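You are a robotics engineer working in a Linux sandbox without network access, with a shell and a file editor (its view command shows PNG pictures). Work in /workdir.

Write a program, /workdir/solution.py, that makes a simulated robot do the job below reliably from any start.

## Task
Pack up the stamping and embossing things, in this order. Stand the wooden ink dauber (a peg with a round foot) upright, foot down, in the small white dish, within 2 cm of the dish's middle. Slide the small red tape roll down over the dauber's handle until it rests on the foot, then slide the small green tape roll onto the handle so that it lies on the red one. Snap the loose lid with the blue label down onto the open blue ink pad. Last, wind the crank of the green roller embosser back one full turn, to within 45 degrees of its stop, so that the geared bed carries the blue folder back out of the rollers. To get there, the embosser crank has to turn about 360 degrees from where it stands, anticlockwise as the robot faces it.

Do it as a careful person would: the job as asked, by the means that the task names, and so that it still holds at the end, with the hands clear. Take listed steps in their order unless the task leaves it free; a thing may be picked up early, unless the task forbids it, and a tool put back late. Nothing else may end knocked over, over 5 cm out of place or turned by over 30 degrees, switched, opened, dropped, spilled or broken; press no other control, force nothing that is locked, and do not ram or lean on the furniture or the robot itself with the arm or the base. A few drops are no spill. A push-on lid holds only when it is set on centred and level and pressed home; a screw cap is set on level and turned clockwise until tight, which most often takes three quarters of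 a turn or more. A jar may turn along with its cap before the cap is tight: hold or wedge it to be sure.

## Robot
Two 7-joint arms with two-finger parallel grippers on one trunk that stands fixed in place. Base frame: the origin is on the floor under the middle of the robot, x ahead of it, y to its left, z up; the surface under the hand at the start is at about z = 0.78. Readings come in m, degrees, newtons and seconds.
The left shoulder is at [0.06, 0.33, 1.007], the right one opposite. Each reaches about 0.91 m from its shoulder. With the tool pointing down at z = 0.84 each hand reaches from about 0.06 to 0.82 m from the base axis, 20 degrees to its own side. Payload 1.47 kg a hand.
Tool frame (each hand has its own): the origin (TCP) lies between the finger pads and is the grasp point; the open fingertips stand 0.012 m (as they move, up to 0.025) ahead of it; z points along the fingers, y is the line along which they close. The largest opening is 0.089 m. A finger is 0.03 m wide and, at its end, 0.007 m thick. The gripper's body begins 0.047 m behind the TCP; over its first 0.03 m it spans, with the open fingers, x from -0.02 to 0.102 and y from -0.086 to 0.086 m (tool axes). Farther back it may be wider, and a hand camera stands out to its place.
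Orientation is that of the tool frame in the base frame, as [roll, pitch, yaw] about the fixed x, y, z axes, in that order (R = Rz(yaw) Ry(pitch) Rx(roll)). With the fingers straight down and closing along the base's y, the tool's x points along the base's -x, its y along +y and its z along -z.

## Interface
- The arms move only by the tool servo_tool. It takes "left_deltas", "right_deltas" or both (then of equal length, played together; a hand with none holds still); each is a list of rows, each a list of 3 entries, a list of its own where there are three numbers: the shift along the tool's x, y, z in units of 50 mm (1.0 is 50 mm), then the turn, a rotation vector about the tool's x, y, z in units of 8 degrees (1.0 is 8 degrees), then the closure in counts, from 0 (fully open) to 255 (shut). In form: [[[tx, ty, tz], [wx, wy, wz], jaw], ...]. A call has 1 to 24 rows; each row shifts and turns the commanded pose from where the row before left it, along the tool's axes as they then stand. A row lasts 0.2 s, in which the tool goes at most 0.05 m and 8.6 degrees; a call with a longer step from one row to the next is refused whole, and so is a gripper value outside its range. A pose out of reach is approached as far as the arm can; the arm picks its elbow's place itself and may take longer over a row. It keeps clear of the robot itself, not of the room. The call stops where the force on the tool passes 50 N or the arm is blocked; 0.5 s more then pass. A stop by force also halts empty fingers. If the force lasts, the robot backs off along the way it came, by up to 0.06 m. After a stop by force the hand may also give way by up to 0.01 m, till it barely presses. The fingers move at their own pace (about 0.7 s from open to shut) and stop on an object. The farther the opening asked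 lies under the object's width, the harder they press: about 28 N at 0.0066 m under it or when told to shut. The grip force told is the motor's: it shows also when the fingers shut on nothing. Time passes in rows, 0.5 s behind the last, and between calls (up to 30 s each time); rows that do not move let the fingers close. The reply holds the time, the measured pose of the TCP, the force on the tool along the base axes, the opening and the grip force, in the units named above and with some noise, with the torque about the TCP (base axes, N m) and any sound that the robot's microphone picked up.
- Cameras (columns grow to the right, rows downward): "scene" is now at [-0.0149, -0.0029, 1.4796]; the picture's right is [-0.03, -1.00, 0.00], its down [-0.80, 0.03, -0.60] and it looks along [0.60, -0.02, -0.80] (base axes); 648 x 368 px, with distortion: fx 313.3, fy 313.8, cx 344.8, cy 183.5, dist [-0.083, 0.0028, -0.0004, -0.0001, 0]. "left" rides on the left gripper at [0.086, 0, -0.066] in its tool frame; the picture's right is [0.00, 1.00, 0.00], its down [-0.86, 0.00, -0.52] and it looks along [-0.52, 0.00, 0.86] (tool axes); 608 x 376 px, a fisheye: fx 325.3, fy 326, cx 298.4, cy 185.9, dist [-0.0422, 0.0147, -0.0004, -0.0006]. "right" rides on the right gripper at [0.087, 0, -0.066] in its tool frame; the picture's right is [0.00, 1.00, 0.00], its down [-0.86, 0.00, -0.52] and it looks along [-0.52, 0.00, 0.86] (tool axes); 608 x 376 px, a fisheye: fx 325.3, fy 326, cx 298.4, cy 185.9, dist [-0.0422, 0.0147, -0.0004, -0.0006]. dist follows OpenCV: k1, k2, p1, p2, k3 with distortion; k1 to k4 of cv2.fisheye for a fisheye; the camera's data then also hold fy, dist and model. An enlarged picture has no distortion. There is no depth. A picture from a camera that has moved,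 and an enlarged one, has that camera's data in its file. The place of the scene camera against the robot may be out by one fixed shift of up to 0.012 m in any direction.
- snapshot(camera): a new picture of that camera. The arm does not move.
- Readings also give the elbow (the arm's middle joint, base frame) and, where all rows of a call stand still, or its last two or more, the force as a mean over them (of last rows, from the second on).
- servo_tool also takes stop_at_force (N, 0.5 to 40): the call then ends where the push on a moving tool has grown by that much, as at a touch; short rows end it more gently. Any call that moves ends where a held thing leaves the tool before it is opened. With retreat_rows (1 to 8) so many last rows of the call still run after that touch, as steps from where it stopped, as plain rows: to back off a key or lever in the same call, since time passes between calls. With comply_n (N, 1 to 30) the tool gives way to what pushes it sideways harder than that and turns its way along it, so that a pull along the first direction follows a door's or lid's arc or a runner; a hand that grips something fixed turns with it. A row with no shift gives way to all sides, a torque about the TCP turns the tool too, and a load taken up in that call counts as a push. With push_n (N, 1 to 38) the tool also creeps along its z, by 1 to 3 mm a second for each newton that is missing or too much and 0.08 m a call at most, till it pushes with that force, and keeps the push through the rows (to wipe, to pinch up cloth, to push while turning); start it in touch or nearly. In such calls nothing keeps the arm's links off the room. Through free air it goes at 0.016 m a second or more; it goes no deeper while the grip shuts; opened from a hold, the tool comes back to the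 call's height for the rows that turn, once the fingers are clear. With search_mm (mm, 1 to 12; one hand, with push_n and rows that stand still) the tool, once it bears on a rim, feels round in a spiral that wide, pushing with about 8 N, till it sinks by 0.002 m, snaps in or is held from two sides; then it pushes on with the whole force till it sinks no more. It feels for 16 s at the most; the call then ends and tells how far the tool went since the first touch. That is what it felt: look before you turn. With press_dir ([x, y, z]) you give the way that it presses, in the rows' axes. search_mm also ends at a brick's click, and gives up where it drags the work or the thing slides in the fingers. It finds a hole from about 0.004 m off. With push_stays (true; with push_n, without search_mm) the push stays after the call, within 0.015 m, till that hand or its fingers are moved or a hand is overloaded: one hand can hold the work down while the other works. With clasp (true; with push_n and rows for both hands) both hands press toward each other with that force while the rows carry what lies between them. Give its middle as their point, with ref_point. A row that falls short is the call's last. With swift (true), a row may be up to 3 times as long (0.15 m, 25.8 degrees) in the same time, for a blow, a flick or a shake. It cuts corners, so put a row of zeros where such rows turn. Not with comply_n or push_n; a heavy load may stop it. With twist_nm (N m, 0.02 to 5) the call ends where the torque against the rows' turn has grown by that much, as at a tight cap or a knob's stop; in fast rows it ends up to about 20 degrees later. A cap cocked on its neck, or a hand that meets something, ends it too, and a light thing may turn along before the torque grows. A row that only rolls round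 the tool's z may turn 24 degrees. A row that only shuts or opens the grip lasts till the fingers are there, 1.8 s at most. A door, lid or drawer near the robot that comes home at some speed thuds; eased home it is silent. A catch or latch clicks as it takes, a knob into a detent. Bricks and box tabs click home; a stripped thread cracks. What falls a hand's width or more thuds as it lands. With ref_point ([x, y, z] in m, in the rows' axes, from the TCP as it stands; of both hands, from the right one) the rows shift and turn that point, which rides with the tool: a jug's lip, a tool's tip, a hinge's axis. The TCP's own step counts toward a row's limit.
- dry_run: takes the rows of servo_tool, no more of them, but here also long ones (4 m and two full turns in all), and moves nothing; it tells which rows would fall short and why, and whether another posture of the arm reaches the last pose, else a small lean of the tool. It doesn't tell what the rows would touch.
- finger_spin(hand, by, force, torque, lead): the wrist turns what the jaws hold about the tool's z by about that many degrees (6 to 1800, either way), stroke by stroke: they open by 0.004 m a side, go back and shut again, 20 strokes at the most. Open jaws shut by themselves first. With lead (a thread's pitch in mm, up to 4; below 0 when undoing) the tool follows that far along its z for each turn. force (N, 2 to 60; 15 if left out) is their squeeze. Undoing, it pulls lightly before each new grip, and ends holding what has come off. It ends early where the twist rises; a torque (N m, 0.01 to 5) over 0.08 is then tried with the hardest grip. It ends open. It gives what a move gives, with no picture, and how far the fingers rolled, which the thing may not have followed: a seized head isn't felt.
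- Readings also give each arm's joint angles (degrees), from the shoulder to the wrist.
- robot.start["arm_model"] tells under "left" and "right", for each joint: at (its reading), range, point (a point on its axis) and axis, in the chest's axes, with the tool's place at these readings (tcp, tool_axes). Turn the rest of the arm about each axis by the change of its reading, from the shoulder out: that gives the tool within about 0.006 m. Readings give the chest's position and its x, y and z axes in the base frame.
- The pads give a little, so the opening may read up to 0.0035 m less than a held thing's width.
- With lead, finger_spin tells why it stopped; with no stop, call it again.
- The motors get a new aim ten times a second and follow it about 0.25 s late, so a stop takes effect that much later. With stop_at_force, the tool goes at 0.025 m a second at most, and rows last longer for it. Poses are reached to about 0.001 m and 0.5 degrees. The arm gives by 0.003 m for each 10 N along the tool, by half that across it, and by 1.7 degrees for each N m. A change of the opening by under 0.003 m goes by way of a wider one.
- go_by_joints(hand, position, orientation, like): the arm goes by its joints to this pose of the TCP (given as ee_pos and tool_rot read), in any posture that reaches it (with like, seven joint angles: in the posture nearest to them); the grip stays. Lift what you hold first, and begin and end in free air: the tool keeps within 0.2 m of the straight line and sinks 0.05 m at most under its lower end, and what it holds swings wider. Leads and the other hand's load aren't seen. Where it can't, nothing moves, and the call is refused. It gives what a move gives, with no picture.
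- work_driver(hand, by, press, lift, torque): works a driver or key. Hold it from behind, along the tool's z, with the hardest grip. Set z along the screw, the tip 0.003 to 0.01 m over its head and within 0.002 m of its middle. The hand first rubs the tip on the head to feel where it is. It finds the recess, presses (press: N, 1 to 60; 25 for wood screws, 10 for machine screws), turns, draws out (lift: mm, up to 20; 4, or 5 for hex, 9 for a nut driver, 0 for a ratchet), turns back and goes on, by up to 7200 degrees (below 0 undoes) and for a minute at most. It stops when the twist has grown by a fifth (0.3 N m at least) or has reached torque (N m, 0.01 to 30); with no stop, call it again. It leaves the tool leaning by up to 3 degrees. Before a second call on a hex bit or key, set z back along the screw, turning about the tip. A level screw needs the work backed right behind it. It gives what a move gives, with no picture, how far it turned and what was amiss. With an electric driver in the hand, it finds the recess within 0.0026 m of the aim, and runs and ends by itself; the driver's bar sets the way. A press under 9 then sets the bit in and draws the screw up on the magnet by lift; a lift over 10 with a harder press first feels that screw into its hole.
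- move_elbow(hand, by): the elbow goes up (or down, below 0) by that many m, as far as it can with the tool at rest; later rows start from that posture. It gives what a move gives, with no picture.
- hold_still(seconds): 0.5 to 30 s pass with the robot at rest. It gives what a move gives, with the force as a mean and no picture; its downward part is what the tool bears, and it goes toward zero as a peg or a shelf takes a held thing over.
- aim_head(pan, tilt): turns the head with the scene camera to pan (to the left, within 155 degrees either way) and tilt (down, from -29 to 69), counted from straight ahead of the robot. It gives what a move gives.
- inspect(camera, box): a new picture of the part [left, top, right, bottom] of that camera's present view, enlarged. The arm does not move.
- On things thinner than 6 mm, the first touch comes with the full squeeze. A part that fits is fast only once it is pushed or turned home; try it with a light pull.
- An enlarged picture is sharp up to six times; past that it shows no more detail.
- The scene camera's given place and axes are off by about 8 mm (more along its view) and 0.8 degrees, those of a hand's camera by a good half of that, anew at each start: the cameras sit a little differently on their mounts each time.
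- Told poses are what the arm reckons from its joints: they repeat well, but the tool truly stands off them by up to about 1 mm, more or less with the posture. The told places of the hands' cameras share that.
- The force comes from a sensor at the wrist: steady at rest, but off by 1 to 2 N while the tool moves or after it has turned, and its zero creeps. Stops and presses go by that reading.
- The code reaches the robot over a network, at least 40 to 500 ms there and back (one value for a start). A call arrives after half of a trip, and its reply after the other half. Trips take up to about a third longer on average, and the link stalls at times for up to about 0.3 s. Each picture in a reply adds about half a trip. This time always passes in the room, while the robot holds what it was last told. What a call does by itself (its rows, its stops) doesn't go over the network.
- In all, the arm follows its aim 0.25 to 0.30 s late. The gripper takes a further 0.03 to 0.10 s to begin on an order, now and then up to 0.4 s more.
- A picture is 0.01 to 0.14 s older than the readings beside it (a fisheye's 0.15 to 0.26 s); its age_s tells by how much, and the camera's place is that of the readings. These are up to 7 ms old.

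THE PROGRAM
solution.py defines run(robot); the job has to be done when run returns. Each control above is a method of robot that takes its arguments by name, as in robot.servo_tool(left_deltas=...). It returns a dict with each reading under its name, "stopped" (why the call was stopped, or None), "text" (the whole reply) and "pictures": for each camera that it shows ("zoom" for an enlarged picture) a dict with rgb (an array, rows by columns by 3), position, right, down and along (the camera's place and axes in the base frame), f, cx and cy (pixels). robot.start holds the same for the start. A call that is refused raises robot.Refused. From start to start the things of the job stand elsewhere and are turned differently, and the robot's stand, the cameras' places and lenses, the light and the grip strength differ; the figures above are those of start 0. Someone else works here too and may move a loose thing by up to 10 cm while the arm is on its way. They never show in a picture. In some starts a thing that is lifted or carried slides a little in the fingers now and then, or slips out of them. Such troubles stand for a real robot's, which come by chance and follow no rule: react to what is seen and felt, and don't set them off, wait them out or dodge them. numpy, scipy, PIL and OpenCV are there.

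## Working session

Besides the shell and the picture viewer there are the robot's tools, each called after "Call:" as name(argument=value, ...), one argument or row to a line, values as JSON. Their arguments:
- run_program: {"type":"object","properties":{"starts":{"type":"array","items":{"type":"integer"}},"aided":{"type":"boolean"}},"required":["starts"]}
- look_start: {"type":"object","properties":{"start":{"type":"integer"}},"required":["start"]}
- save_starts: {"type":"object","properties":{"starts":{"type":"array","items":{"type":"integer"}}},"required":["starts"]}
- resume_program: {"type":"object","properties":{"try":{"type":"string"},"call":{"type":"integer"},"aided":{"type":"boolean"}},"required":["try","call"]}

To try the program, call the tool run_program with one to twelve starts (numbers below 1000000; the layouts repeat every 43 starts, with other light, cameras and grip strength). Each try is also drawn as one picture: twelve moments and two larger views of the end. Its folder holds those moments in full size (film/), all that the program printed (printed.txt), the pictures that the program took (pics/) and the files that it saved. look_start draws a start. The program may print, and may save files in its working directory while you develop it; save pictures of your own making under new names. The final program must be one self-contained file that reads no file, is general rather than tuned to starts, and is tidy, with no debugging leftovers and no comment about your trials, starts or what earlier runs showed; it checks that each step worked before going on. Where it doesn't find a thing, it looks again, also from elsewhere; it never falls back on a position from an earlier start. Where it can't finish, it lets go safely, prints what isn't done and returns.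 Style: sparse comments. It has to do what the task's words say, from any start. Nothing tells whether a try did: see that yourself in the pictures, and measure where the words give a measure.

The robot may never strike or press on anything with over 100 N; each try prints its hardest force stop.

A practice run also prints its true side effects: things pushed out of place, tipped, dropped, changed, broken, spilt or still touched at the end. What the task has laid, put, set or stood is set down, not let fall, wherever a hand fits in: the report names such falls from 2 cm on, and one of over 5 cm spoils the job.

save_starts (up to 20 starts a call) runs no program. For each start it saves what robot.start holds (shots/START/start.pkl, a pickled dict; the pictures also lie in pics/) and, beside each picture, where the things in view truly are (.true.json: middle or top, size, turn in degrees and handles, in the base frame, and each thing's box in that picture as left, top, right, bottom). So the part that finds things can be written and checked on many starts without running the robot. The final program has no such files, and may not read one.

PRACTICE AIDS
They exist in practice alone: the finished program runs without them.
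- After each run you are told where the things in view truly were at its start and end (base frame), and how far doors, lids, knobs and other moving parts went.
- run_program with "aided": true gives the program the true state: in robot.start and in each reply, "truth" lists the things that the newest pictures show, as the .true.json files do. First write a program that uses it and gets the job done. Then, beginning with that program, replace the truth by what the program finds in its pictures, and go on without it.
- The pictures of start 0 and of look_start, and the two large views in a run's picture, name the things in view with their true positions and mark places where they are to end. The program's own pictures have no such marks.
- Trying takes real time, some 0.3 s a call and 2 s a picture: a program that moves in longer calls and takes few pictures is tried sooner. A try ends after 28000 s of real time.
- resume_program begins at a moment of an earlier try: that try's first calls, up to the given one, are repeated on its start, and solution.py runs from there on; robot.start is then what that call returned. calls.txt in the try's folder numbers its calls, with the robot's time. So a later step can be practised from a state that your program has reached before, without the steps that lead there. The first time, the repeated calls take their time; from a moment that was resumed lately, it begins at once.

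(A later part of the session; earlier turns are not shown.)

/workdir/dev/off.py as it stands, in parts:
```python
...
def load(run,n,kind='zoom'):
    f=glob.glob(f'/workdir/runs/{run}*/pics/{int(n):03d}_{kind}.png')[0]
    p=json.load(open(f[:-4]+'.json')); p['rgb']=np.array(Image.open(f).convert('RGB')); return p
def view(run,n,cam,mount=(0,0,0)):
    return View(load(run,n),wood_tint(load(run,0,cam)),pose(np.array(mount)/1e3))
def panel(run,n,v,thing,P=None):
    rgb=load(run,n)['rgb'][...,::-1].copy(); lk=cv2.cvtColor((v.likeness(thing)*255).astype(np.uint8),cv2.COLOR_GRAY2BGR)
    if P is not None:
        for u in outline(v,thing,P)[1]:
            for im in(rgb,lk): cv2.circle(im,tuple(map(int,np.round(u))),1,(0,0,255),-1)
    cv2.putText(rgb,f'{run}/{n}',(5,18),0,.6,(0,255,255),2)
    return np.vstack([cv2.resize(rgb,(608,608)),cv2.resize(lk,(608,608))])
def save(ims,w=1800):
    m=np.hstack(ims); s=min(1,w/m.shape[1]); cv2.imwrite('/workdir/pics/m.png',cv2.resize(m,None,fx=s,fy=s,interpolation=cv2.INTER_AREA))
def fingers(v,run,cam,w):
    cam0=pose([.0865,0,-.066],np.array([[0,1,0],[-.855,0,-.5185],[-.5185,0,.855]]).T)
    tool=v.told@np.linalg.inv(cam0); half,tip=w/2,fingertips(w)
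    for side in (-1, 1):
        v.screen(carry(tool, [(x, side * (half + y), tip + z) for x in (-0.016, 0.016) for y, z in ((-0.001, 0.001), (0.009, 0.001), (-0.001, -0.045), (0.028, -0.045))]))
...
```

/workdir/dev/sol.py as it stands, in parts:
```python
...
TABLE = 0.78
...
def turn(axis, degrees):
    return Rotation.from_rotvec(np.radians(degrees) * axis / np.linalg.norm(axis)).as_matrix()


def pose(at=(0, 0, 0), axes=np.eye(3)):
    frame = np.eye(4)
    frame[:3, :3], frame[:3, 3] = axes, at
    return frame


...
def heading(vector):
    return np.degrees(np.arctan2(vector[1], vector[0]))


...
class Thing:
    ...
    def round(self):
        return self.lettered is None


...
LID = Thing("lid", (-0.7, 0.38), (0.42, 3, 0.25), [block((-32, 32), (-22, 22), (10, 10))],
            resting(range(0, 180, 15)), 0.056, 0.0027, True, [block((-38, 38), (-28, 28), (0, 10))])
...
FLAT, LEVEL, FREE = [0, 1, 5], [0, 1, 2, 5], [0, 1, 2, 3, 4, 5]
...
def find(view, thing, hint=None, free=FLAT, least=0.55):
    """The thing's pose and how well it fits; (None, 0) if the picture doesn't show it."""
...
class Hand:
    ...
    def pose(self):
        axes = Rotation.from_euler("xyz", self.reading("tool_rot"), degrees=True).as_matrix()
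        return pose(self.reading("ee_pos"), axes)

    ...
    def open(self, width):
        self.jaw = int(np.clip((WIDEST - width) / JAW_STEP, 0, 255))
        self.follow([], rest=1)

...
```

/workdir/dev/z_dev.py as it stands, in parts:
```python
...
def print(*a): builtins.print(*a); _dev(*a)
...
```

Call:
run_program(
  starts=[130,132,133,141,145,154,155,161,164,165,169,180],
  aided=false,
)

```text
start 130: the program ran to its end; ended at 239 s after 138 calls; force stops 0; side effects: none; picture: runs/022_start130/film.png
truly, at the start (base frame, m): ink dauber middle [0.55, -0.18, 0.816], turned -90.0 degrees; bead dish top [0.59, -0.03, 0.784], turned -90.0 degrees; washi tape roll middle [0.42, -0.07, 0.79], turned -90.0 degrees; washi tape roll middle [0.42, -0.23, 0.79], turned -90.0 degrees; ink pad middle [0.47, 0.1, 0.787], turned -90.0 degrees; embosser crank middle [0.933, 0.18, 0.835], turned to 360.2 degrees (shut 0.0, open 1080.0); filming light switch middle [0.55, 0.131, 1.257], slid to -0.0 (shut 0.0, open 0.01); ink pad lid middle [0.47, 0.23, 0.785], turned -90.0 degrees; sorting dish middle [0.59, -0.03, 0.794], turned -90.0 degrees; wax pick middle [0.687, -0.387, 0.79], turned 99.0 degrees; card offcut middle [0.625, 0.194, 0.784], turned -95.0 degrees; scrap tray middle [0.625, 0.23, 0.792], turned -90.0 degrees; card offcut middle [0.625, 0.218, 0.784], turned -91.0 degrees; card offcut middle [0.625, 0.242, 0.784], turned -87.0 degrees
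truly, at the end (base frame, m): ink dauber middle [0.591, -0.03, 0.82], turned -78.0 degrees; bead dish top [0.59, -0.03, 0.784], turned -90.0 degrees; washi tape roll middle [0.59, -0.03, 0.808], turned -96.0 degrees; washi tape roll middle [0.591, -0.03, 0.828], turned -76.0 degrees; ink pad middle [0.427, 0.023, 0.787], turned -89.0 degrees; embosser crank middle [0.933, 0.187, 0.835], turned to 10.1 degrees (shut 0.0, open 1080.0); ink pad lid middle [0.427, 0.023, 0.793], turned -88.0 degrees; card offcut middle [0.625, 0.266, 0.784], turned -83.0 degrees; card offcut middle [0.625, 0.242, 0.784], turned -87.0 degrees; scrap tray middle [0.625, 0.23, 0.792], turned -90.0 degrees; card offcut middle [0.625, 0.218, 0.784], turned -91.0 degrees; card offcut middle [0.625, 0.194, 0.784], turned -95.0 degrees; card panel middle [0.71, 0.31, 0.78], turned -93.0 degrees; sorting dish middle [0.59, -0.03, 0.794], turned -90.0 degrees; card insert middle [0.77, 0.435, 0.78], turned -90.0 degrees
truly, parts that move: embosser crank turns from 0 (shut) to 1080 (open) degrees: 360.2 at the start, 10.1 to 360.9 on the way, 10.1 at the end; filming light switch slides from 0 (shut) to 10 (open) mm: -0 at the start, -0 to -0 on the way, -0 at the end; ribbon bow turns from -9 (shut) to 60 (open) degrees: -4.5 at the start, -4.5 to -4.5 on the way, -4.5 at the end; ribbon bow turns from -4 (shut) to 60 (open) degrees: 0 at the start, 0 to 0 on the way, 0 at the end; card front turns from 0 (shut) to 172 (open) degrees: -0 at the start, -0 to -0 on the way, -0 at the end; embossing folder turns from 0 (shut) to 115 (open) degrees: -0 at the start, -0 to -0 on the way, -0 at the end; embosser bed slides from 0 (shut) to 194 (open) mm: 64.7 at the start, 1.8 to 64.8 on the way,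 1.8 at the end; punch lever turns from 0 (shut) to 16 (open) degrees: -0 at the start, -0 to -0 on the way, -0 at the end
All steps are done.

start 132: the program ran to its end; ended at 232 s after 137 calls; force stops 0; side effects: none; picture: runs/022_start132/film.png
truly, at the start (base frame, m): ink dauber middle [0.45, -0.23, 0.816], turned -90.0 degrees; bead dish top [0.49, -0.08, 0.784], turned -90.0 degrees; washi tape roll middle [0.32, -0.12, 0.79], turned -90.0 degrees; washi tape roll middle [0.32, -0.28, 0.79], turned -90.0 degrees; ink pad middle [0.37, 0.05, 0.787], turned -90.0 degrees; embosser crank middle [0.833, 0.13, 0.835], turned to 360.2 degrees (shut 0.0, open 1080.0); ink pad lid middle [0.37, 0.18, 0.785], turned -90.0 degrees; sorting dish middle [0.49, -0.08, 0.794], turned -90.0 degrees; card offcut middle [0.525, 0.144, 0.784], turned -95.0 degrees; scrap tray middle [0.525, 0.18, 0.792], turned -90.0 degrees; card offcut middle [0.525, 0.168, 0.784], turned -91.0 degrees; card offcut middle [0.525, 0.192, 0.784], turned -87.0 degrees; card offcut middle [0.525, 0.216, 0.784], turned -83.0 degrees
truly, at the end (base frame, m): ink dauber middle [0.489, -0.081, 0.82], turned -74.0 degrees; bead dish top [0.49, -0.08, 0.784], turned -90.0 degrees; washi tape roll middle [0.489, -0.081, 0.808], turned -84.0 degrees; washi tape roll middle [0.488, -0.082, 0.828], turned -71.0 degrees; ink pad middle [0.37, 0.05, 0.787], turned -90.0 degrees; embosser crank middle [0.833, 0.138, 0.835], turned to 11.0 degrees (shut 0.0, open 1080.0); card offcut middle [0.525, 0.216, 0.784], turned -83.0 degrees; card offcut middle [0.525, 0.192, 0.784], turned -87.0 degrees; scrap tray middle [0.525, 0.18, 0.792], turned -90.0 degrees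; card offcut middle [0.525, 0.168, 0.784], turned -91.0 degrees; ink pad lid middle [0.37, 0.05, 0.793], turned -90.0 degrees; card offcut middle [0.525, 0.144, 0.784], turned -95.0 degrees; card panel middle [0.61, 0.26, 0.78], turned -93.0 degrees; wax pick middle [0.587, -0.437, 0.79], turned 99.0 degrees; card insert middle [0.67, 0.385, 0.78], turned -90.0 degrees; card panel middle [0.71, 0.26, 0.78], turned -86.0 degrees
truly, parts that move: embosser crank turns from 0 (shut) to 1080 (open) degrees: 360.2 at the start, 11 to 360.4 on the way, 11 at the end; card front turns from 0 (shut) to 172 (open) degrees: -0 at the start, -0 to -0 on the way, -0 at the end; ribbon bow turns from -4 (shut) to 60 (open) degrees: 0 at the start, 0 to 0 on the way, 0 at the end; ribbon bow turns from -4 (shut) to 60 (open) degrees: 0 at the start, 0 to 0 on the way, 0 at the end; ribbon bow turns from -9 (shut) to 60 (open) degrees: -4.5 at the start, -4.5 to -4.5 on the way, -4.5 at the end; embossing folder turns from 0 (shut) to 115 (open) degrees: -0 at the start, -0 to -0 on the way, -0 at the end; embosser bed slides from 0 (shut) to 194 (open) mm: 64.7 at the start, 2 to 64.7 on the way, 2 at the end; punch lever turns from 0 (shut) to 16 (open) degrees: -0 at the start, -0 to -0 on the way, -0 at the end
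All steps are done.

start 133: the program ran to its end; ended at 230 s after 135 calls; force stops 0; side effects: none; picture: runs/022_start133/film.png
truly, at the start (base frame, m): ink dauber middle [0.55, -0.18, 0.816], turned -90.0 degrees; bead dish top [0.59, -0.03, 0.784], turned -90.0 degrees; washi tape roll middle [0.42, -0.07, 0.79], turned -90.0 degrees; washi tape roll middle [0.42, -0.23, 0.79], turned -90.0 degrees; ink pad middle [0.47, 0.1, 0.787], turned -90.0 degrees; embosser crank middle [0.933, 0.18, 0.835], turned to 360.2 degrees (shut 0.0, open 1080.0); filming light switch middle [0.55, 0.131, 1.257], slid to -0.0 (shut 0.0, open 0.01); ink pad lid middle [0.47, 0.23, 0.785], turned -90.0 degrees; card offcut middle [0.625, 0.194, 0.784], turned -95.0 degrees; scrap tray middle [0.625, 0.23, 0.792], turned -90.0 degrees; card offcut middle [0.625, 0.218, 0.784], turned -91.0 degrees; card offcut middle [0.625, 0.242, 0.784], turned -87.0 degrees; card offcut middle [0.625, 0.266, 0.784], turned -83.0 degrees; sorting dish middle [0.59, -0.03, 0.794], turned -90.0 degrees
truly, at the end (base frame, m): ink dauber middle [0.589, -0.03, 0.82], turned -77.0 degrees; bead dish top [0.59, -0.03, 0.784], turned -90.0 degrees; washi tape roll middle [0.59, -0.03, 0.808], turned -96.0 degrees; washi tape roll middle [0.59, -0.03, 0.828], turned -76.0 degrees; ink pad middle [0.47, 0.1, 0.787], turned -90.0 degrees; embosser crank middle [0.933, 0.189, 0.836], turned to 12.6 degrees (shut 0.0, open 1080.0); ink pad lid middle [0.47, 0.1, 0.793], turned -90.0 degrees; card offcut middle [0.625, 0.266, 0.784], turned -83.0 degrees; card offcut middle [0.625, 0.242, 0.784], turned -87.0 degrees; scrap tray middle [0.625, 0.23, 0.792], turned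 -90.0 degrees; card offcut middle [0.625, 0.218, 0.784], turned -91.0 degrees; card offcut middle [0.625, 0.194, 0.784], turned -95.0 degrees; card panel middle [0.71, 0.31, 0.78], turned -93.0 degrees; sorting dish middle [0.59, -0.03, 0.794], turned -90.0 degrees
truly, parts that move: embosser crank turns from 0 (shut) to 1080 (open) degrees: 360.2 at the start, 12.6 to 361.6 on the way, 12.6 at the end; filming light switch slides from 0 (shut) to 10 (open) mm: -0 at the start, -0 to -0 on the way, -0 at the end; ribbon bow turns from -9 (shut) to 60 (open) degrees: -4.5 at the start, -4.5 to -4.5 on the way, -4.5 at the end; ribbon bow turns from -4 (shut) to 60 (open) degrees: 0 at the start, 0 to 0 on the way, 0 at the end; card front turns from 0 (shut) to 172 (open) degrees: -0 at the start, -0 to -0 on the way, -0 at the end; embossing folder turns from 0 (shut) to 115 (open) degrees: -0 at the start, -0 to -0 on the way, -0 at the end; embosser bed slides from 0 (shut) to 194 (open) mm: 64.7 at the start, 2.3 to 64.9 on the way, 2.3 at the end; punch lever turns from 0 (shut) to 16 (open) degrees: -0 at the start, -0 to -0 on the way, -0 at the end
All steps are done.

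start 141: the program ran to its end; ended at 212 s after 135 calls; force stops 0; side effects: none; picture: runs/022_start141/film.png
truly, at the start (base frame, m): ink dauber middle [0.45, -0.23, 0.816], turned -90.0 degrees; bead dish top [0.49, -0.08, 0.784], turned -90.0 degrees; washi tape roll middle [0.32, -0.12, 0.79], turned -90.0 degrees; washi tape roll middle [0.32, -0.28, 0.79], turned -90.0 degrees; ink pad middle [0.37, 0.05, 0.787], turned -90.0 degrees; embosser crank middle [0.833, 0.13, 0.835], turned to 360.2 degrees (shut 0.0, open 1080.0); filming light switch middle [0.45, 0.081, 1.257], slid to -0.0 (shut 0.0, open 0.01); ink pad lid middle [0.37, 0.18, 0.785], turned -90.0 degrees; sorting dish middle [0.49, -0.08, 0.794], turned -90.0 degrees; card offcut middle [0.525, 0.144, 0.784], turned -95.0 degrees; scrap tray middle [0.525, 0.18, 0.792], turned -90.0 degrees; card offcut middle [0.525, 0.168, 0.784], turned -91.0 degrees; card offcut middle [0.525, 0.192, 0.784], turned -87.0 degrees; card offcut middle [0.525, 0.216, 0.784], turned -83.0 degrees; wax pick middle [0.587, -0.437, 0.79], turned 99.0 degrees
truly, at the end (base frame, m): ink dauber middle [0.49, -0.08, 0.82], turned -73.0 degrees; bead dish top [0.49, -0.08, 0.784], turned -90.0 degrees; washi tape roll middle [0.49, -0.08, 0.808], turned -98.0 degrees; washi tape roll middle [0.489, -0.081, 0.828], turned -87.0 degrees; ink pad middle [0.371, 0.05, 0.787], turned -90.0 degrees; embosser crank middle [0.833, 0.138, 0.835], turned to 10.9 degrees (shut 0.0, open 1080.0); card offcut middle [0.525, 0.216, 0.784], turned -83.0 degrees; card offcut middle [0.525, 0.192, 0.784], turned -87.0 degrees; scrap tray middle [0.525, 0.18, 0.792], turned -90.0 degrees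; card offcut middle [0.525, 0.168, 0.784], turned -91.0 degrees; ink pad lid middle [0.371, 0.05, 0.793], turned -90.0 degrees; card offcut middle [0.525, 0.144, 0.784], turned -95.0 degrees; card panel middle [0.61, 0.26, 0.78], turned -93.0 degrees; wax pick middle [0.587, -0.437, 0.79], turned 99.0 degrees; card insert middle [0.67, 0.385, 0.78], turned -90.0 degrees; card panel middle [0.71, 0.26, 0.78], turned -86.0 degrees
truly, parts that move: embosser crank turns from 0 (shut) to 1080 (open) degrees: 360.2 at the start, 10.9 to 360.2 on the way, 10.9 at the end; filming light switch slides from 0 (shut) to 10 (open) mm: -0 at the start, -0 to -0 on the way, -0 at the end; card front turns from 0 (shut) to 172 (open) degrees: -0 at the start, -0 to -0 on the way, -0 at the end; ribbon bow turns from -4 (shut) to 60 (open) degrees: 0 at the start, 0 to 0 on the way, 0 at the end; ribbon bow turns from -9 (shut) to 60 (open) degrees: -4.5 at the start, -4.5 to -4.5 on the way, -4.5 at the end; embossing folder turns from 0 (shut) to 115 (open) degrees: -0 at the start, -0 to -0 on the way, -0 at the end; embosser bed slides from 0 (shut) to 194 (open) mm: 64.7 at the start, 2 to 64.7 on the way, 2 at the end; punch lever turns from 0 (shut) to 16 (open) degrees: -0 at the start, -0 to -0 on the way, -0 at the end
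All steps are done.

start 145: the program ran to its end; ended at 247 s after 142 calls; force stops 0; side effects: none; picture: runs/022_start145/film.png
truly, at the start (base frame, m): ink dauber middle [0.5, -0.18, 0.816], turned -90.0 degrees; bead dish top [0.54, -0.03, 0.784], turned -90.0 degrees; washi tape roll middle [0.37, -0.07, 0.79], turned -90.0 degrees; washi tape roll middle [0.37, -0.23, 0.79], turned -90.0 degrees; ink pad middle [0.42, 0.1, 0.787], turned -90.0 degrees; embosser crank middle [0.883, 0.18, 0.835], turned to 360.2 degrees (shut 0.0, open 1080.0); filming light switch middle [0.5, 0.131, 1.257], slid to -0.0 (shut 0.0, open 0.01); ink pad lid middle [0.42, 0.23, 0.785], turned -90.0 degrees; scrap tray middle [0.575, 0.23, 0.792], turned -90.0 degrees; card offcut middle [0.575, 0.218, 0.784], turned -91.0 degrees; card offcut middle [0.575, 0.194, 0.784], turned -95.0 degrees; card offcut middle [0.575, 0.242, 0.784], turned -87.0 degrees; card offcut middle [0.575, 0.266, 0.784], turned -83.0 degrees; sorting dish middle [0.54, -0.03, 0.794], turned -90.0 degrees
truly, at the end (base frame, m): ink dauber middle [0.538, -0.03, 0.82], turned -77.0 degrees; bead dish top [0.54, -0.03, 0.784], turned -90.0 degrees; washi tape roll middle [0.538, -0.03, 0.808], turned -107.0 degrees; washi tape roll middle [0.538, -0.031, 0.828], turned -82.0 degrees; ink pad middle [0.421, 0.1, 0.787], turned -90.0 degrees; embosser crank middle [0.883, 0.189, 0.836], turned to 12.7 degrees (shut 0.0, open 1080.0); ink pad lid middle [0.421, 0.1, 0.793], turned -90.0 degrees; card offcut middle [0.575, 0.266, 0.784], turned -83.0 degrees; card offcut middle [0.575, 0.242, 0.784], turned -87.0 degrees; scrap tray middle [0.575, 0.23, 0.792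], turned -90.0 degrees; card offcut middle [0.575, 0.218, 0.784], turned -91.0 degrees; card offcut middle [0.575, 0.194, 0.784], turned -95.0 degrees; card panel middle [0.66, 0.31, 0.78], turned -93.0 degrees; sorting dish middle [0.54, -0.03, 0.794], turned -90.0 degrees; card insert middle [0.72, 0.435, 0.78], turned -90.0 degrees; wax pick middle [0.637, -0.387, 0.79], turned 99.0 degrees
truly, parts that move: embosser crank turns from 0 (shut) to 1080 (open) degrees: 360.2 at the start, 12.7 to 361.9 on the way, 12.7 at the end; filming light switch slides from 0 (shut) to 10 (open) mm: -0 at the start, -0 to -0 on the way, -0 at the end; ribbon bow turns from -9 (shut) to 60 (open) degrees: -4.5 at the start, -4.5 to -4.5 on the way, -4.5 at the end; ribbon bow turns from -4 (shut) to 60 (open) degrees: 0 at the start, 0 to 0 on the way, 0 at the end; card front turns from 0 (shut) to 172 (open) degrees: -0 at the start, -0 to -0 on the way, -0 at the end; embossing folder turns from 0 (shut) to 115 (open) degrees: -0 at the start, -0 to -0 on the way, -0 at the end; embosser bed slides from 0 (shut) to 194 (open) mm: 64.7 at the start, 2.3 to 65 on the way, 2.3 at the end; punch lever turns from 0 (shut) to 16 (open) degrees: -0 at the start, -0 to -0 on the way, -0 at the end
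All steps are done.

start 154: the program ran to its end; ended at 259 s after 141 calls; force stops 0; side effects: none; picture: runs/022_start154/film.png
truly, at the start (base frame, m): ink dauber middle [0.55, -0.13, 0.816], turned -90.0 degrees; bead dish top [0.59, 0.02, 0.784], turned -90.0 degrees; washi tape roll middle [0.42, -0.02, 0.79], turned -90.0 degrees; washi tape roll middle [0.42, -0.18, 0.79], turned -90.0 degrees; ink pad middle [0.47, 0.15, 0.787], turned -90.0 degrees; embosser crank middle [0.933, 0.23, 0.835], turned to 360.2 degrees (shut 0.0, open 1080.0); filming light switch middle [0.55, 0.181, 1.257], slid to -0.0 (shut 0.0, open 0.01); sorting dish middle [0.59, 0.02, 0.794], turned -90.0 degrees; ink pad lid middle [0.47, 0.28, 0.785], turned -90.0 degrees
truly, at the end (base frame, m): ink dauber middle [0.59, 0.019, 0.82], turned -79.0 degrees; bead dish top [0.59, 0.02, 0.784], turned -90.0 degrees; washi tape roll middle [0.59, 0.019, 0.808], turned -86.0 degrees; washi tape roll middle [0.59, 0.02, 0.828], turned -79.0 degrees; ink pad middle [0.47, 0.15, 0.787], turned -90.0 degrees; embosser crank middle [0.933, 0.237, 0.835], turned to 10.2 degrees (shut 0.0, open 1080.0); ink pad lid middle [0.47, 0.15, 0.793], turned -90.0 degrees; scrap tray middle [0.625, 0.28, 0.792], turned -90.0 degrees; card offcut middle [0.625, 0.292, 0.784], turned -87.0 degrees; card offcut middle [0.625, 0.316, 0.784], turned -83.0 degrees; card offcut middle [0.625, 0.268, 0.784], turned -91.0 degrees; card offcut middle [0.625, 0.244, 0.784], turned -95.0 degrees; card panel middle [0.71, 0.36, 0.78], turned -93.0 degrees; sorting dish middle [0.59, 0.02, 0.794], turned -90.0 degrees
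truly, parts that move: embosser crank turns from 0 (shut) to 1080 (open) degrees: 360.2 at the start, 10.2 to 360.6 on the way, 10.2 at the end; filming light switch slides from 0 (shut) to 10 (open) mm: -0 at the start, -0 to -0 on the way, -0 at the end; ribbon bow turns from -9 (shut) to 60 (open) degrees: -4.5 at the start, -4.5 to -4.5 on the way, -4.5 at the end; ribbon bow turns from -4 (shut) to 60 (open) degrees: 0 at the start, 0 to 0 on the way, 0 at the end; card front turns from 0 (shut) to 172 (open) degrees: -0 at the start, -0 to -0 on the way, -0 at the end; embossing folder turns from 0 (shut) to 115 (open) degrees: -0 at the start, -0 to -0 on the way, -0 at the end; embosser bed slides from 0 (shut) to 194 (open) mm: 64.7 at the start, 1.8 to 64.8 on the way, 1.8 at the end; punch lever turns from 0 (shut) to 16 (open) degrees: -0 at the start, -0 to -0 on the way, -0 at the end
All steps are done.

start 155: the program ran to its end; ended at 255 s after 156 calls; force stops 0; side effects: none; picture: runs/022_start155/film.png
truly, at the start (base frame, m): ink dauber middle [0.55, -0.08, 0.816], turned -90.0 degrees; bead dish top [0.59, 0.07, 0.784], turned -90.0 degrees; washi tape roll middle [0.42, 0.03, 0.79], turned -90.0 degrees; washi tape roll middle [0.42, -0.13, 0.79], turned -90.0 degrees; ink pad middle [0.47, 0.2, 0.787], turned -90.0 degrees; embosser crank middle [0.933, 0.28, 0.835], turned to 360.2 degrees (shut 0.0, open 1080.0); filming light switch middle [0.55, 0.231, 1.257], slid to -0.0 (shut 0.0, open 0.01); ink pad lid middle [0.47, 0.33, 0.785], turned -90.0 degrees; card offcut middle [0.625, 0.294, 0.784], turned -95.0 degrees; scrap tray middle [0.625, 0.33, 0.792], turned -90.0 degrees; card offcut middle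 [0.625, 0.318, 0.784], turned -91.0 degrees; card offcut middle [0.625, 0.342, 0.784], turned -87.0 degrees; card offcut middle [0.625, 0.366, 0.784], turned -83.0 degrees; sorting dish middle [0.59, 0.07, 0.794], turned -90.0 degrees
truly, at the end (base frame, m): ink dauber middle [0.591, 0.07, 0.82], turned -80.0 degrees; bead dish top [0.59, 0.07, 0.784], turned -90.0 degrees; washi tape roll middle [0.591, 0.07, 0.808], turned -128.0 degrees; washi tape roll middle [0.591, 0.071, 0.828], turned -83.0 degrees; ink pad middle [0.47, 0.2, 0.787], turned -90.0 degrees; embosser crank middle [0.933, 0.289, 0.836], turned to 13.4 degrees (shut 0.0, open 1080.0); ink pad lid middle [0.47, 0.2, 0.793], turned 90.0 degrees; scrap tray middle [0.625, 0.33, 0.792], turned -90.0 degrees; card offcut middle [0.625, 0.318, 0.784], turned -91.0 degrees; card offcut middle [0.625, 0.294, 0.784], turned -95.0 degrees; card offcut middle [0.625, 0.342, 0.784], turned -87.0 degrees; card offcut middle [0.625, 0.366, 0.784], turned -83.0 degrees; sorting dish middle [0.59, 0.07, 0.794], turned -90.0 degrees; card panel middle [0.71, 0.41, 0.78], turned -93.0 degrees
truly, parts that move: embosser crank turns from 0 (shut) to 1080 (open) degrees: 360.2 at the start, 13.4 to 362 on the way, 13.4 at the end; filming light switch slides from 0 (shut) to 10 (open) mm: -0 at the start, -0 to -0 on the way, -0 at the end; ribbon bow turns from -9 (shut) to 60 (open) degrees: -4.5 at the start, -4.5 to -4.5 on the way, -4.5 at the end; ribbon bow turns from -4 (shut) to 60 (open) degrees: 0 at the start, 0 to 0 on the way, 0 at the end; card front turns from 0 (shut) to 172 (open) degrees: -0 at the start, -0 to -0 on the way, -0 at the end; embossing folder turns from 0 (shut) to 115 (open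) degrees: -0 at the start, -0 to -0 on the way, -0 at the end; embosser bed slides from 0 (shut) to 194 (open) mm: 64.7 at the start, 2.4 to 65 on the way, 2.4 at the end; punch lever turns from 0 (shut) to 16 (open) degrees: -0 at the start, -0 to -0 on the way, -0 at the end
All steps are done.

start 161: the program ran to its end; ended at 234 s after 151 calls; force stops 0; side effects: none; picture: runs/022_start161/film.png
truly, at the start (base frame, m): ink dauber middle [0.45, -0.18, 0.816], turned -90.0 degrees; bead dish top [0.49, -0.03, 0.784], turned -90.0 degrees; washi tape roll middle [0.32, -0.07, 0.79], turned -90.0 degrees; washi tape roll middle [0.32, -0.23, 0.79], turned -90.0 degrees; ink pad middle [0.37, 0.1, 0.787], turned -90.0 degrees; embosser crank middle [0.833, 0.18, 0.835], turned to 360.2 degrees (shut 0.0, open 1080.0); ink pad lid middle [0.37, 0.23, 0.785], turned -90.0 degrees; sorting dish middle [0.49, -0.03, 0.794], turned -90.0 degrees; card offcut middle [0.525, 0.194, 0.784], turned -95.0 degrees; scrap tray middle [0.525, 0.23, 0.792], turned -90.0 degrees; card offcut middle [0.525, 0.218, 0.784], turned -91.0 degrees; card offcut middle [0.525, 0.242, 0.784], turned -87.0 degrees; card offcut middle [0.525, 0.266, 0.784], turned -83.0 degrees
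truly, at the end (base frame, m): ink dauber middle [0.492, -0.03, 0.82], turned -76.0 degrees; bead dish top [0.49, -0.03, 0.784], turned -90.0 degrees; washi tape roll middle [0.492, -0.03, 0.808], turned -115.0 degrees; washi tape roll middle [0.491, -0.031, 0.828], turned -76.0 degrees; ink pad middle [0.376, 0.099, 0.787], turned -90.0 degrees; embosser crank middle [0.833, 0.191, 0.836], turned to 15.9 degrees (shut 0.0, open 1080.0); card offcut middle [0.525, 0.266, 0.784], turned -83.0 degrees; ink pad lid middle [0.376, 0.099, 0.793], turned -90.0 degrees; card offcut middle [0.525, 0.242, 0.784], turned -87.0 degrees; scrap tray middle [0.525, 0.23, 0.792], turned -90.0 degrees; card offcut middle [0.525, 0.218, 0.784], turned -91.0 degrees; card offcut middle [0.525, 0.194, 0.784], turned -95.0 degrees; card panel middle [0.61, 0.31, 0.78], turned -93.0 degrees; sorting dish middle [0.49, -0.03, 0.794], turned -90.0 degrees; wax pick middle [0.587, -0.387, 0.79], turned 99.0 degrees; card insert middle [0.67, 0.435, 0.78], turned -90.0 degrees
truly, parts that move: embosser crank turns from 0 (shut) to 1080 (open) degrees: 360.2 at the start, 15.9 to 363.2 on the way, 15.9 at the end; card front turns from 0 (shut) to 172 (open) degrees: -0 at the start, -0 to -0 on the way, -0 at the end; tweezer grip turns from 0 (shut) to 4 (open) degrees: -0 at the start, -0 to -0 on the way, -0 at the end; ribbon bow turns from -9 (shut) to 60 (open) degrees: -4.5 at the start, -4.5 to -4.5 on the way, -4.5 at the end; ribbon bow turns from -4 (shut) to 60 (open) degrees: 0 at the start, 0 to 0 on the way, 0 at the end; embossing folder turns from 0 (shut) to 115 (open) degrees: -0 at the start, -0 to -0 on the way, -0 at the end; embosser bed slides from 0 (shut) to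 194 (open) mm: 64.7 at the start, 2.9 to 65.2 on the way, 2.9 at the end; punch lever turns from 0 (shut) to 16 (open) degrees: -0 at the start, -0 to -0 on the way, -0 at the end
All steps are done.

start 164: the program ran to its end; ended at 421 s after 236 calls; force stops 0; side effects: none; picture: runs/022_start164/film.png
truly, at the start (base frame, m): ink dauber middle [0.5, -0.23, 0.816], turned -90.0 degrees; bead dish top [0.54, -0.08, 0.784], turned -90.0 degrees; washi tape roll middle [0.37, -0.12, 0.79], turned -90.0 degrees; washi tape roll middle [0.37, -0.28, 0.79], turned -90.0 degrees; ink pad middle [0.42, 0.05, 0.787], turned -90.0 degrees; embosser crank middle [0.883, 0.13, 0.835], turned to 360.2 degrees (shut 0.0, open 1080.0); filming light switch middle [0.5, 0.081, 1.257], slid to -0.0 (shut 0.0, open 0.01); sorting dish middle [0.54, -0.08, 0.794], turned -90.0 degrees; ink pad lid middle [0.42, 0.18, 0.785], turned -90.0 degrees; wax pick middle [0.637, -0.437, 0.79], turned 99.0 degrees; scrap tray middle [0.575, 0.18, 0.792], turned -90.0 degrees; card offcut middle [0.575, 0.144, 0.784], turned -95.0 degrees; card offcut middle [0.575, 0.168, 0.784], turned -91.0 degrees; card offcut middle [0.575, 0.192, 0.784], turned -87.0 degrees; card offcut middle [0.575, 0.216, 0.784], turned -83.0 degrees
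truly, at the end (base frame, m): ink dauber middle [0.539, -0.081, 0.82], turned -75.0 degrees; bead dish top [0.54, -0.08, 0.784], turned -90.0 degrees; washi tape roll middle [0.539, -0.081, 0.808], turned -51.0 degrees; washi tape roll middle [0.54, -0.081, 0.828], turned -72.0 degrees; ink pad middle [0.42, 0.05, 0.787], turned -90.0 degrees; embosser crank middle [0.883, 0.13, 0.835], turned to 360.2 degrees (shut 0.0, open 1080.0); ink pad lid middle [0.42, 0.18, 0.785], turned -90.0 degrees; scrap tray middle [0.575, 0.18, 0.792], turned -90.0 degrees; card offcut middle [0.575, 0.168, 0.784], turned -91.0 degrees; card offcut middle [0.575, 0.192, 0.784], turned -87.0 degrees; card offcut middle [0.575, 0.144, 0.784], turned -95.0 degrees; card offcut middle [0.575, 0.216, 0.784], turned -83.0 degrees; card panel middle [0.66, 0.26, 0.78], turned -93.0 degrees; sorting dish middle [0.54, -0.08, 0.794], turned -90.0 degrees; card panel middle [0.76, 0.26, 0.78], turned -86.0 degrees; card insert middle [0.72, 0.385, 0.78], turned -90.0 degrees
truly, parts that move: embosser crank turns from 0 (shut) to 1080 (open) degrees: 360.2 at the start, 360.2 to 360.2 on the way, 360.2 at the end; filming light switch slides from 0 (shut) to 10 (open) mm: -0 at the start, -0 to -0 on the way, -0 at the end; ribbon bow turns from -9 (shut) to 60 (open) degrees: -4.5 at the start, -4.5 to -4.5 on the way, -4.5 at the end; ribbon bow turns from -4 (shut) to 60 (open) degrees: 0 at the start, 0 to 0 on the way, 0 at the end; card front turns from 0 (shut) to 172 (open) degrees: -0 at the start, -0 to -0 on the way, -0 at the end
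Setback: the views of the lid disagree.
Setback: the views of the lid disagree.
Setback: the views of the lid disagree.
Setback: the views of the lid disagree.
Setback: the views of the lid disagree.
Setback: the views of the lid disagree.
Setback: the views of the lid disagree.
Setback: the views of the lid disagree.
Setback: the views of the lid disagree.
Setback: the views of the lid disagree.
Setback: the views of the lid disagree.
Setback: the views of the lid disagree.
Not done: the lid on the ink pad; the crank wound back.

start 165: the program ran to its end; ended at 249 s after 164 calls; force stops 0; side effects: none; picture: runs/022_start165/film.png
truly, at the start (base frame, m): ink dauber middle [0.55, -0.28, 0.816], turned -90.0 degrees; bead dish top [0.59, -0.13, 0.784], turned -90.0 degrees; washi tape roll middle [0.42, -0.17, 0.79], turned -90.0 degrees; washi tape roll middle [0.42, -0.33, 0.79], turned -90.0 degrees; ink pad middle [0.47, 0.0, 0.787], turned -90.0 degrees; embosser crank middle [0.933, 0.08, 0.835], turned to 360.2 degrees (shut 0.0, open 1080.0); filming light switch middle [0.55, 0.031, 1.257], slid to -0.0 (shut 0.0, open 0.01); ink pad lid middle [0.47, 0.13, 0.785], turned -90.0 degrees; sorting dish middle [0.59, -0.13, 0.794], turned -90.0 degrees; card offcut middle [0.625, 0.094, 0.784], turned -95.0 degrees; scrap tray middle [0.625, 0.13, 0.792], turned -90.0 degrees; card offcut middle [0.625, 0.118, 0.784], turned -91.0 degrees; card offcut middle [0.625, 0.142, 0.784], turned -87.0 degrees; card offcut middle [0.625, 0.166, 0.784], turned -83.0 degrees; wax pick middle [0.687, -0.487, 0.79], turned 99.0 degrees
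truly, at the end (base frame, m): ink dauber middle [0.589, -0.129, 0.82], turned -75.0 degrees; bead dish top [0.59, -0.13, 0.784], turned -90.0 degrees; washi tape roll middle [0.59, -0.129, 0.808], turned -157.0 degrees; washi tape roll middle [0.589, -0.129, 0.828], turned -84.0 degrees; ink pad middle [0.471, -0.001, 0.787], turned -90.0 degrees; embosser crank middle [0.933, 0.088, 0.835], turned to 11.2 degrees (shut 0.0, open 1080.0); ink pad lid middle [0.471, -0.001, 0.793], turned -90.0 degrees; card offcut middle [0.625, 0.166, 0.784], turned -83.0 degrees; card offcut middle [0.625, 0.142, 0.784], turned -87.0 degrees; scrap tray middle [0.625, 0.13, 0.792], turned -90.0 degrees; card offcut middle [0.625, 0.118, 0.784], turned -91.0 degrees; card offcut middle [0.625, 0.094, 0.784], turned -95.0 degrees; card panel middle [0.71, 0.21, 0.78], turned -93.0 degrees; wax pick middle [0.687, -0.487, 0.79], turned 99.0 degrees; card insert middle [0.77, 0.335, 0.78], turned -90.0 degrees
truly, parts that move: embosser crank turns from 0 (shut) to 1080 (open) degrees: 360.2 at the start, 11.2 to 360.2 on the way, 11.2 at the end; filming light switch slides from 0 (shut) to 10 (open) mm: -0 at the start, -0 to -0 on the way, -0 at the end; ribbon bow turns from -9 (shut) to 60 (open) degrees: -4.5 at the start, -4.5 to -4.5 on the way, -4.5 at the end; ribbon bow turns from -4 (shut) to 60 (open) degrees: 0 at the start, 0 to 0 on the way, 0 at the end; card front turns from 0 (shut) to 172 (open) degrees: -0 at the start, -0 to -0 on the way, -0 at the end; ribbon bow turns from -9 (shut) to 60 (open) degrees: -4.5 at the start, -4.5 to -4.5 on the way, -4.5 at the end; embossing folder turns from 0 (shut) to 115 (open) degrees: -0 at the start, -0 to -0 on the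 way, -0 at the end; embosser bed slides from 0 (shut) to 194 (open) mm: 64.7 at the start, 2 to 64.7 on the way, 2 at the end
Setback: stopped in row 4 (left hand): the held thing left the tool; the commanded pose is now the measured one.
All steps are done.

start 169: the program ran to its end; ended at 262 s after 156 calls; force stops 0; side effects: none; picture: runs/022_start169/film.png
truly, at the start (base frame, m): ink dauber middle [0.55, -0.23, 0.816], turned -90.0 degrees; bead dish top [0.59, -0.08, 0.784], turned -90.0 degrees; washi tape roll middle [0.42, -0.12, 0.79], turned -90.0 degrees; washi tape roll middle [0.42, -0.28, 0.79], turned -90.0 degrees; ink pad middle [0.47, 0.05, 0.787], turned -90.0 degrees; embosser crank middle [0.933, 0.13, 0.835], turned to 360.2 degrees (shut 0.0, open 1080.0); ink pad lid middle [0.47, 0.18, 0.785], turned -90.0 degrees; sorting dish middle [0.59, -0.08, 0.794], turned -90.0 degrees; card offcut middle [0.625, 0.144, 0.784], turned -95.0 degrees; card offcut middle [0.625, 0.168, 0.784], turned -91.0 degrees; scrap tray middle [0.625, 0.18, 0.792], turned -90.0 degrees; card offcut middle [0.625, 0.192, 0.784], turned -87.0 degrees
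truly, at the end (base frame, m): ink dauber middle [0.59, -0.079, 0.82], turned -76.0 degrees; bead dish top [0.59, -0.08, 0.784], turned -90.0 degrees; washi tape roll middle [0.59, -0.079, 0.808], turned -35.0 degrees; washi tape roll middle [0.59, -0.079, 0.828], turned -72.0 degrees; ink pad middle [0.47, 0.05, 0.787], turned -90.0 degrees; embosser crank middle [0.933, 0.139, 0.836], turned to 12.7 degrees (shut 0.0, open 1080.0); ink pad lid middle [0.47, 0.05, 0.793], turned -90.0 degrees; card offcut middle [0.625, 0.216, 0.784], turned -83.0 degrees; card offcut middle [0.625, 0.192, 0.784], turned -87.0 degrees; scrap tray middle [0.625, 0.18, 0.792], turned -90.0 degrees; card offcut middle [0.625, 0.168, 0.784], turned -91.0 degrees; card offcut middle [0.625, 0.144, 0.784], turned -95.0 degrees; card panel middle [0.71, 0.26, 0.78], turned -93.0 degrees; sorting dish middle [0.59, -0.08, 0.794], turned -90.0 degrees; wax pick middle [0.687, -0.437, 0.79], turned 99.0 degrees; card insert middle [0.77, 0.385, 0.78], turned -90.0 degrees
truly, parts that move: embosser crank turns from 0 (shut) to 1080 (open) degrees: 360.2 at the start, 12.7 to 360.2 on the way, 12.7 at the end; ribbon bow turns from -9 (shut) to 60 (open) degrees: -4.5 at the start, -4.5 to -4.5 on the way, -4.5 at the end; ribbon bow turns from -4 (shut) to 60 (open) degrees: 0 at the start, 0 to 0 on the way, 0 at the end; card front turns from 0 (shut) to 172 (open) degrees: -0 at the start, -0 to -0 on the way, -0 at the end; embossing folder turns from 0 (shut) to 115 (open) degrees: -0 at the start, -0 to -0 on the way, -0 at the end; embosser bed slides from 0 (shut) to 194 (open) mm: 64.7 at the start, 2.3 to 64.7 on the way, 2.3 at the end; punch lever turns from 0 (shut) to 16 (open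) degrees: -0 at the start, -0 to -0 on the way, -0 at the end
Setback: stopped in row 5 (left hand): the held thing left the tool; the commanded pose is now the measured one.
All steps are done.

start 180: the program ran to its end; ended at 222 s after 135 calls; force stops 0; side effects: none; picture: runs/022_start180/film.png
truly, at the start (base frame, m): ink dauber middle [0.45, -0.23, 0.816], turned -90.0 degrees; bead dish top [0.49, -0.08, 0.784], turned -90.0 degrees; washi tape roll middle [0.32, -0.12, 0.79], turned -90.0 degrees; washi tape roll middle [0.32, -0.28, 0.79], turned -90.0 degrees; ink pad middle [0.37, 0.05, 0.787], turned -90.0 degrees; embosser crank middle [0.833, 0.13, 0.835], turned to 360.2 degrees (shut 0.0, open 1080.0); ink pad lid middle [0.37, 0.18, 0.785], turned -90.0 degrees; sorting dish middle [0.49, -0.08, 0.794], turned -90.0 degrees; card offcut middle [0.525, 0.144, 0.784], turned -95.0 degrees; card offcut middle [0.525, 0.168, 0.784], turned -91.0 degrees; scrap tray middle [0.525, 0.18, 0.792], turned -90.0 degrees; card offcut middle [0.525, 0.192, 0.784], turned -87.0 degrees; card offcut middle [0.525, 0.216, 0.784], turned -83.0 degrees
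truly, at the end (base frame, m): ink dauber middle [0.489, -0.081, 0.82], turned -74.0 degrees; bead dish top [0.49, -0.08, 0.784], turned -90.0 degrees; washi tape roll middle [0.489, -0.081, 0.808], turned -84.0 degrees; washi tape roll middle [0.489, -0.081, 0.828], turned -71.0 degrees; ink pad middle [0.37, 0.05, 0.787], turned -90.0 degrees; embosser crank middle [0.833, 0.141, 0.836], turned to 14.9 degrees (shut 0.0, open 1080.0); card offcut middle [0.525, 0.216, 0.784], turned -83.0 degrees; card offcut middle [0.525, 0.192, 0.784], turned -87.0 degrees; scrap tray middle [0.525, 0.18, 0.792], turned -90.0 degrees; card offcut middle [0.525, 0.168, 0.784], turned -91.0 degrees; ink pad lid middle [0.37, 0.05, 0.793], turned -90.0 degrees; card offcut middle [0.525, 0.144, 0.784], turned -95.0 degrees; card panel middle [0.61, 0.26, 0.78], turned -93.0 degrees; wax pick middle [0.587, -0.437, 0.79], turned 99.0 degrees; card insert middle [0.67, 0.385, 0.78], turned -90.0 degrees; card panel middle [0.71, 0.26, 0.78], turned -86.0 degrees
truly, parts that move: embosser crank turns from 0 (shut) to 1080 (open) degrees: 360.2 at the start, 14.9 to 362.4 on the way, 14.9 at the end; card front turns from 0 (shut) to 172 (open) degrees: -0 at the start, -0 to -0 on the way, -0 at the end; ribbon bow turns from -4 (shut) to 60 (open) degrees: 0 at the start, 0 to 0 on the way, 0 at the end; ribbon bow turns from -9 (shut) to 60 (open) degrees: -4.5 at the start, -4.5 to -4.5 on the way, -4.5 at the end; embossing folder turns from 0 (shut) to 115 (open) degrees: -0 at the start, -0 to -0 on the way, -0 at the end; embosser bed slides from 0 (shut) to 194 (open) mm: 64.7 at the start, 2.7 to 65.1 on the way, 2.7 at the end; punch lever turns from 0 (shut) to 16 (open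) degrees: -0 at the start, -0 to -0 on the way, -0 at the end
All steps are done.
```

```bash
cd /workdir/dev; cat > t2.py <<'E'
from off import *
np.set_printoptions(precision=1,suppress=True)
run='022_start164'
fs=sorted(glob.glob(f'/workdir/runs/{run}/pics/*_zoom.json'))
ns=[int(os.path.basename(f)[:3]) for f in fs]
ns=[n for n,f in zip(ns,fs) if json.load(open(f))['position'][1]>0.03 and json.load(open(f))['position'][2]<1.2][:10]
o=[]
for n in ns:
    p=load(run,n); v=view(run,n,'left'); fingers(v,run,'left',0.082)
    hint=pose((.42,.18,TABLE),turn(Z,-90))
    P,m=find(v,LID,hint,LEVEL)
    print(n,np.array(p['position'])*1e3,round(heading(np.array(p['down']))),None if P is None else P[:3,3]*1e3,round(m,2))
    o.append(panel(run,n,v,LID,P))
save(o[:5])
E
python3 t2.py
```

```text
101 [413.5  95.8 911.8] 90 [423.8 173.6 793.3] 0.68
102 [413.5  95.8 911.8] 90 [423.9 173.3 792.9] 0.65
105 [492.6 224.5 912.1] -143 None 0.0
107 [502.7 138.6 912.2] 157 [428.7 180.6 793.6] 0.99
109 [433.1  86.7 912.1] 97 [424.4 174.1 793.8] 0.6
115 [422.7  86.3 912.1] 90 [423.5 173.5 793.6] 0.68
118 [492.9 223.9 912.1] -144 None 0.0
120 [502.3 137.8 912. ] 157 [428.6 180.3 793.5] 0.99
122 [432.6  86.4 912.1] 96 None 0.0
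125 [375.6 100.7 912. ] 57 None 0.0
```

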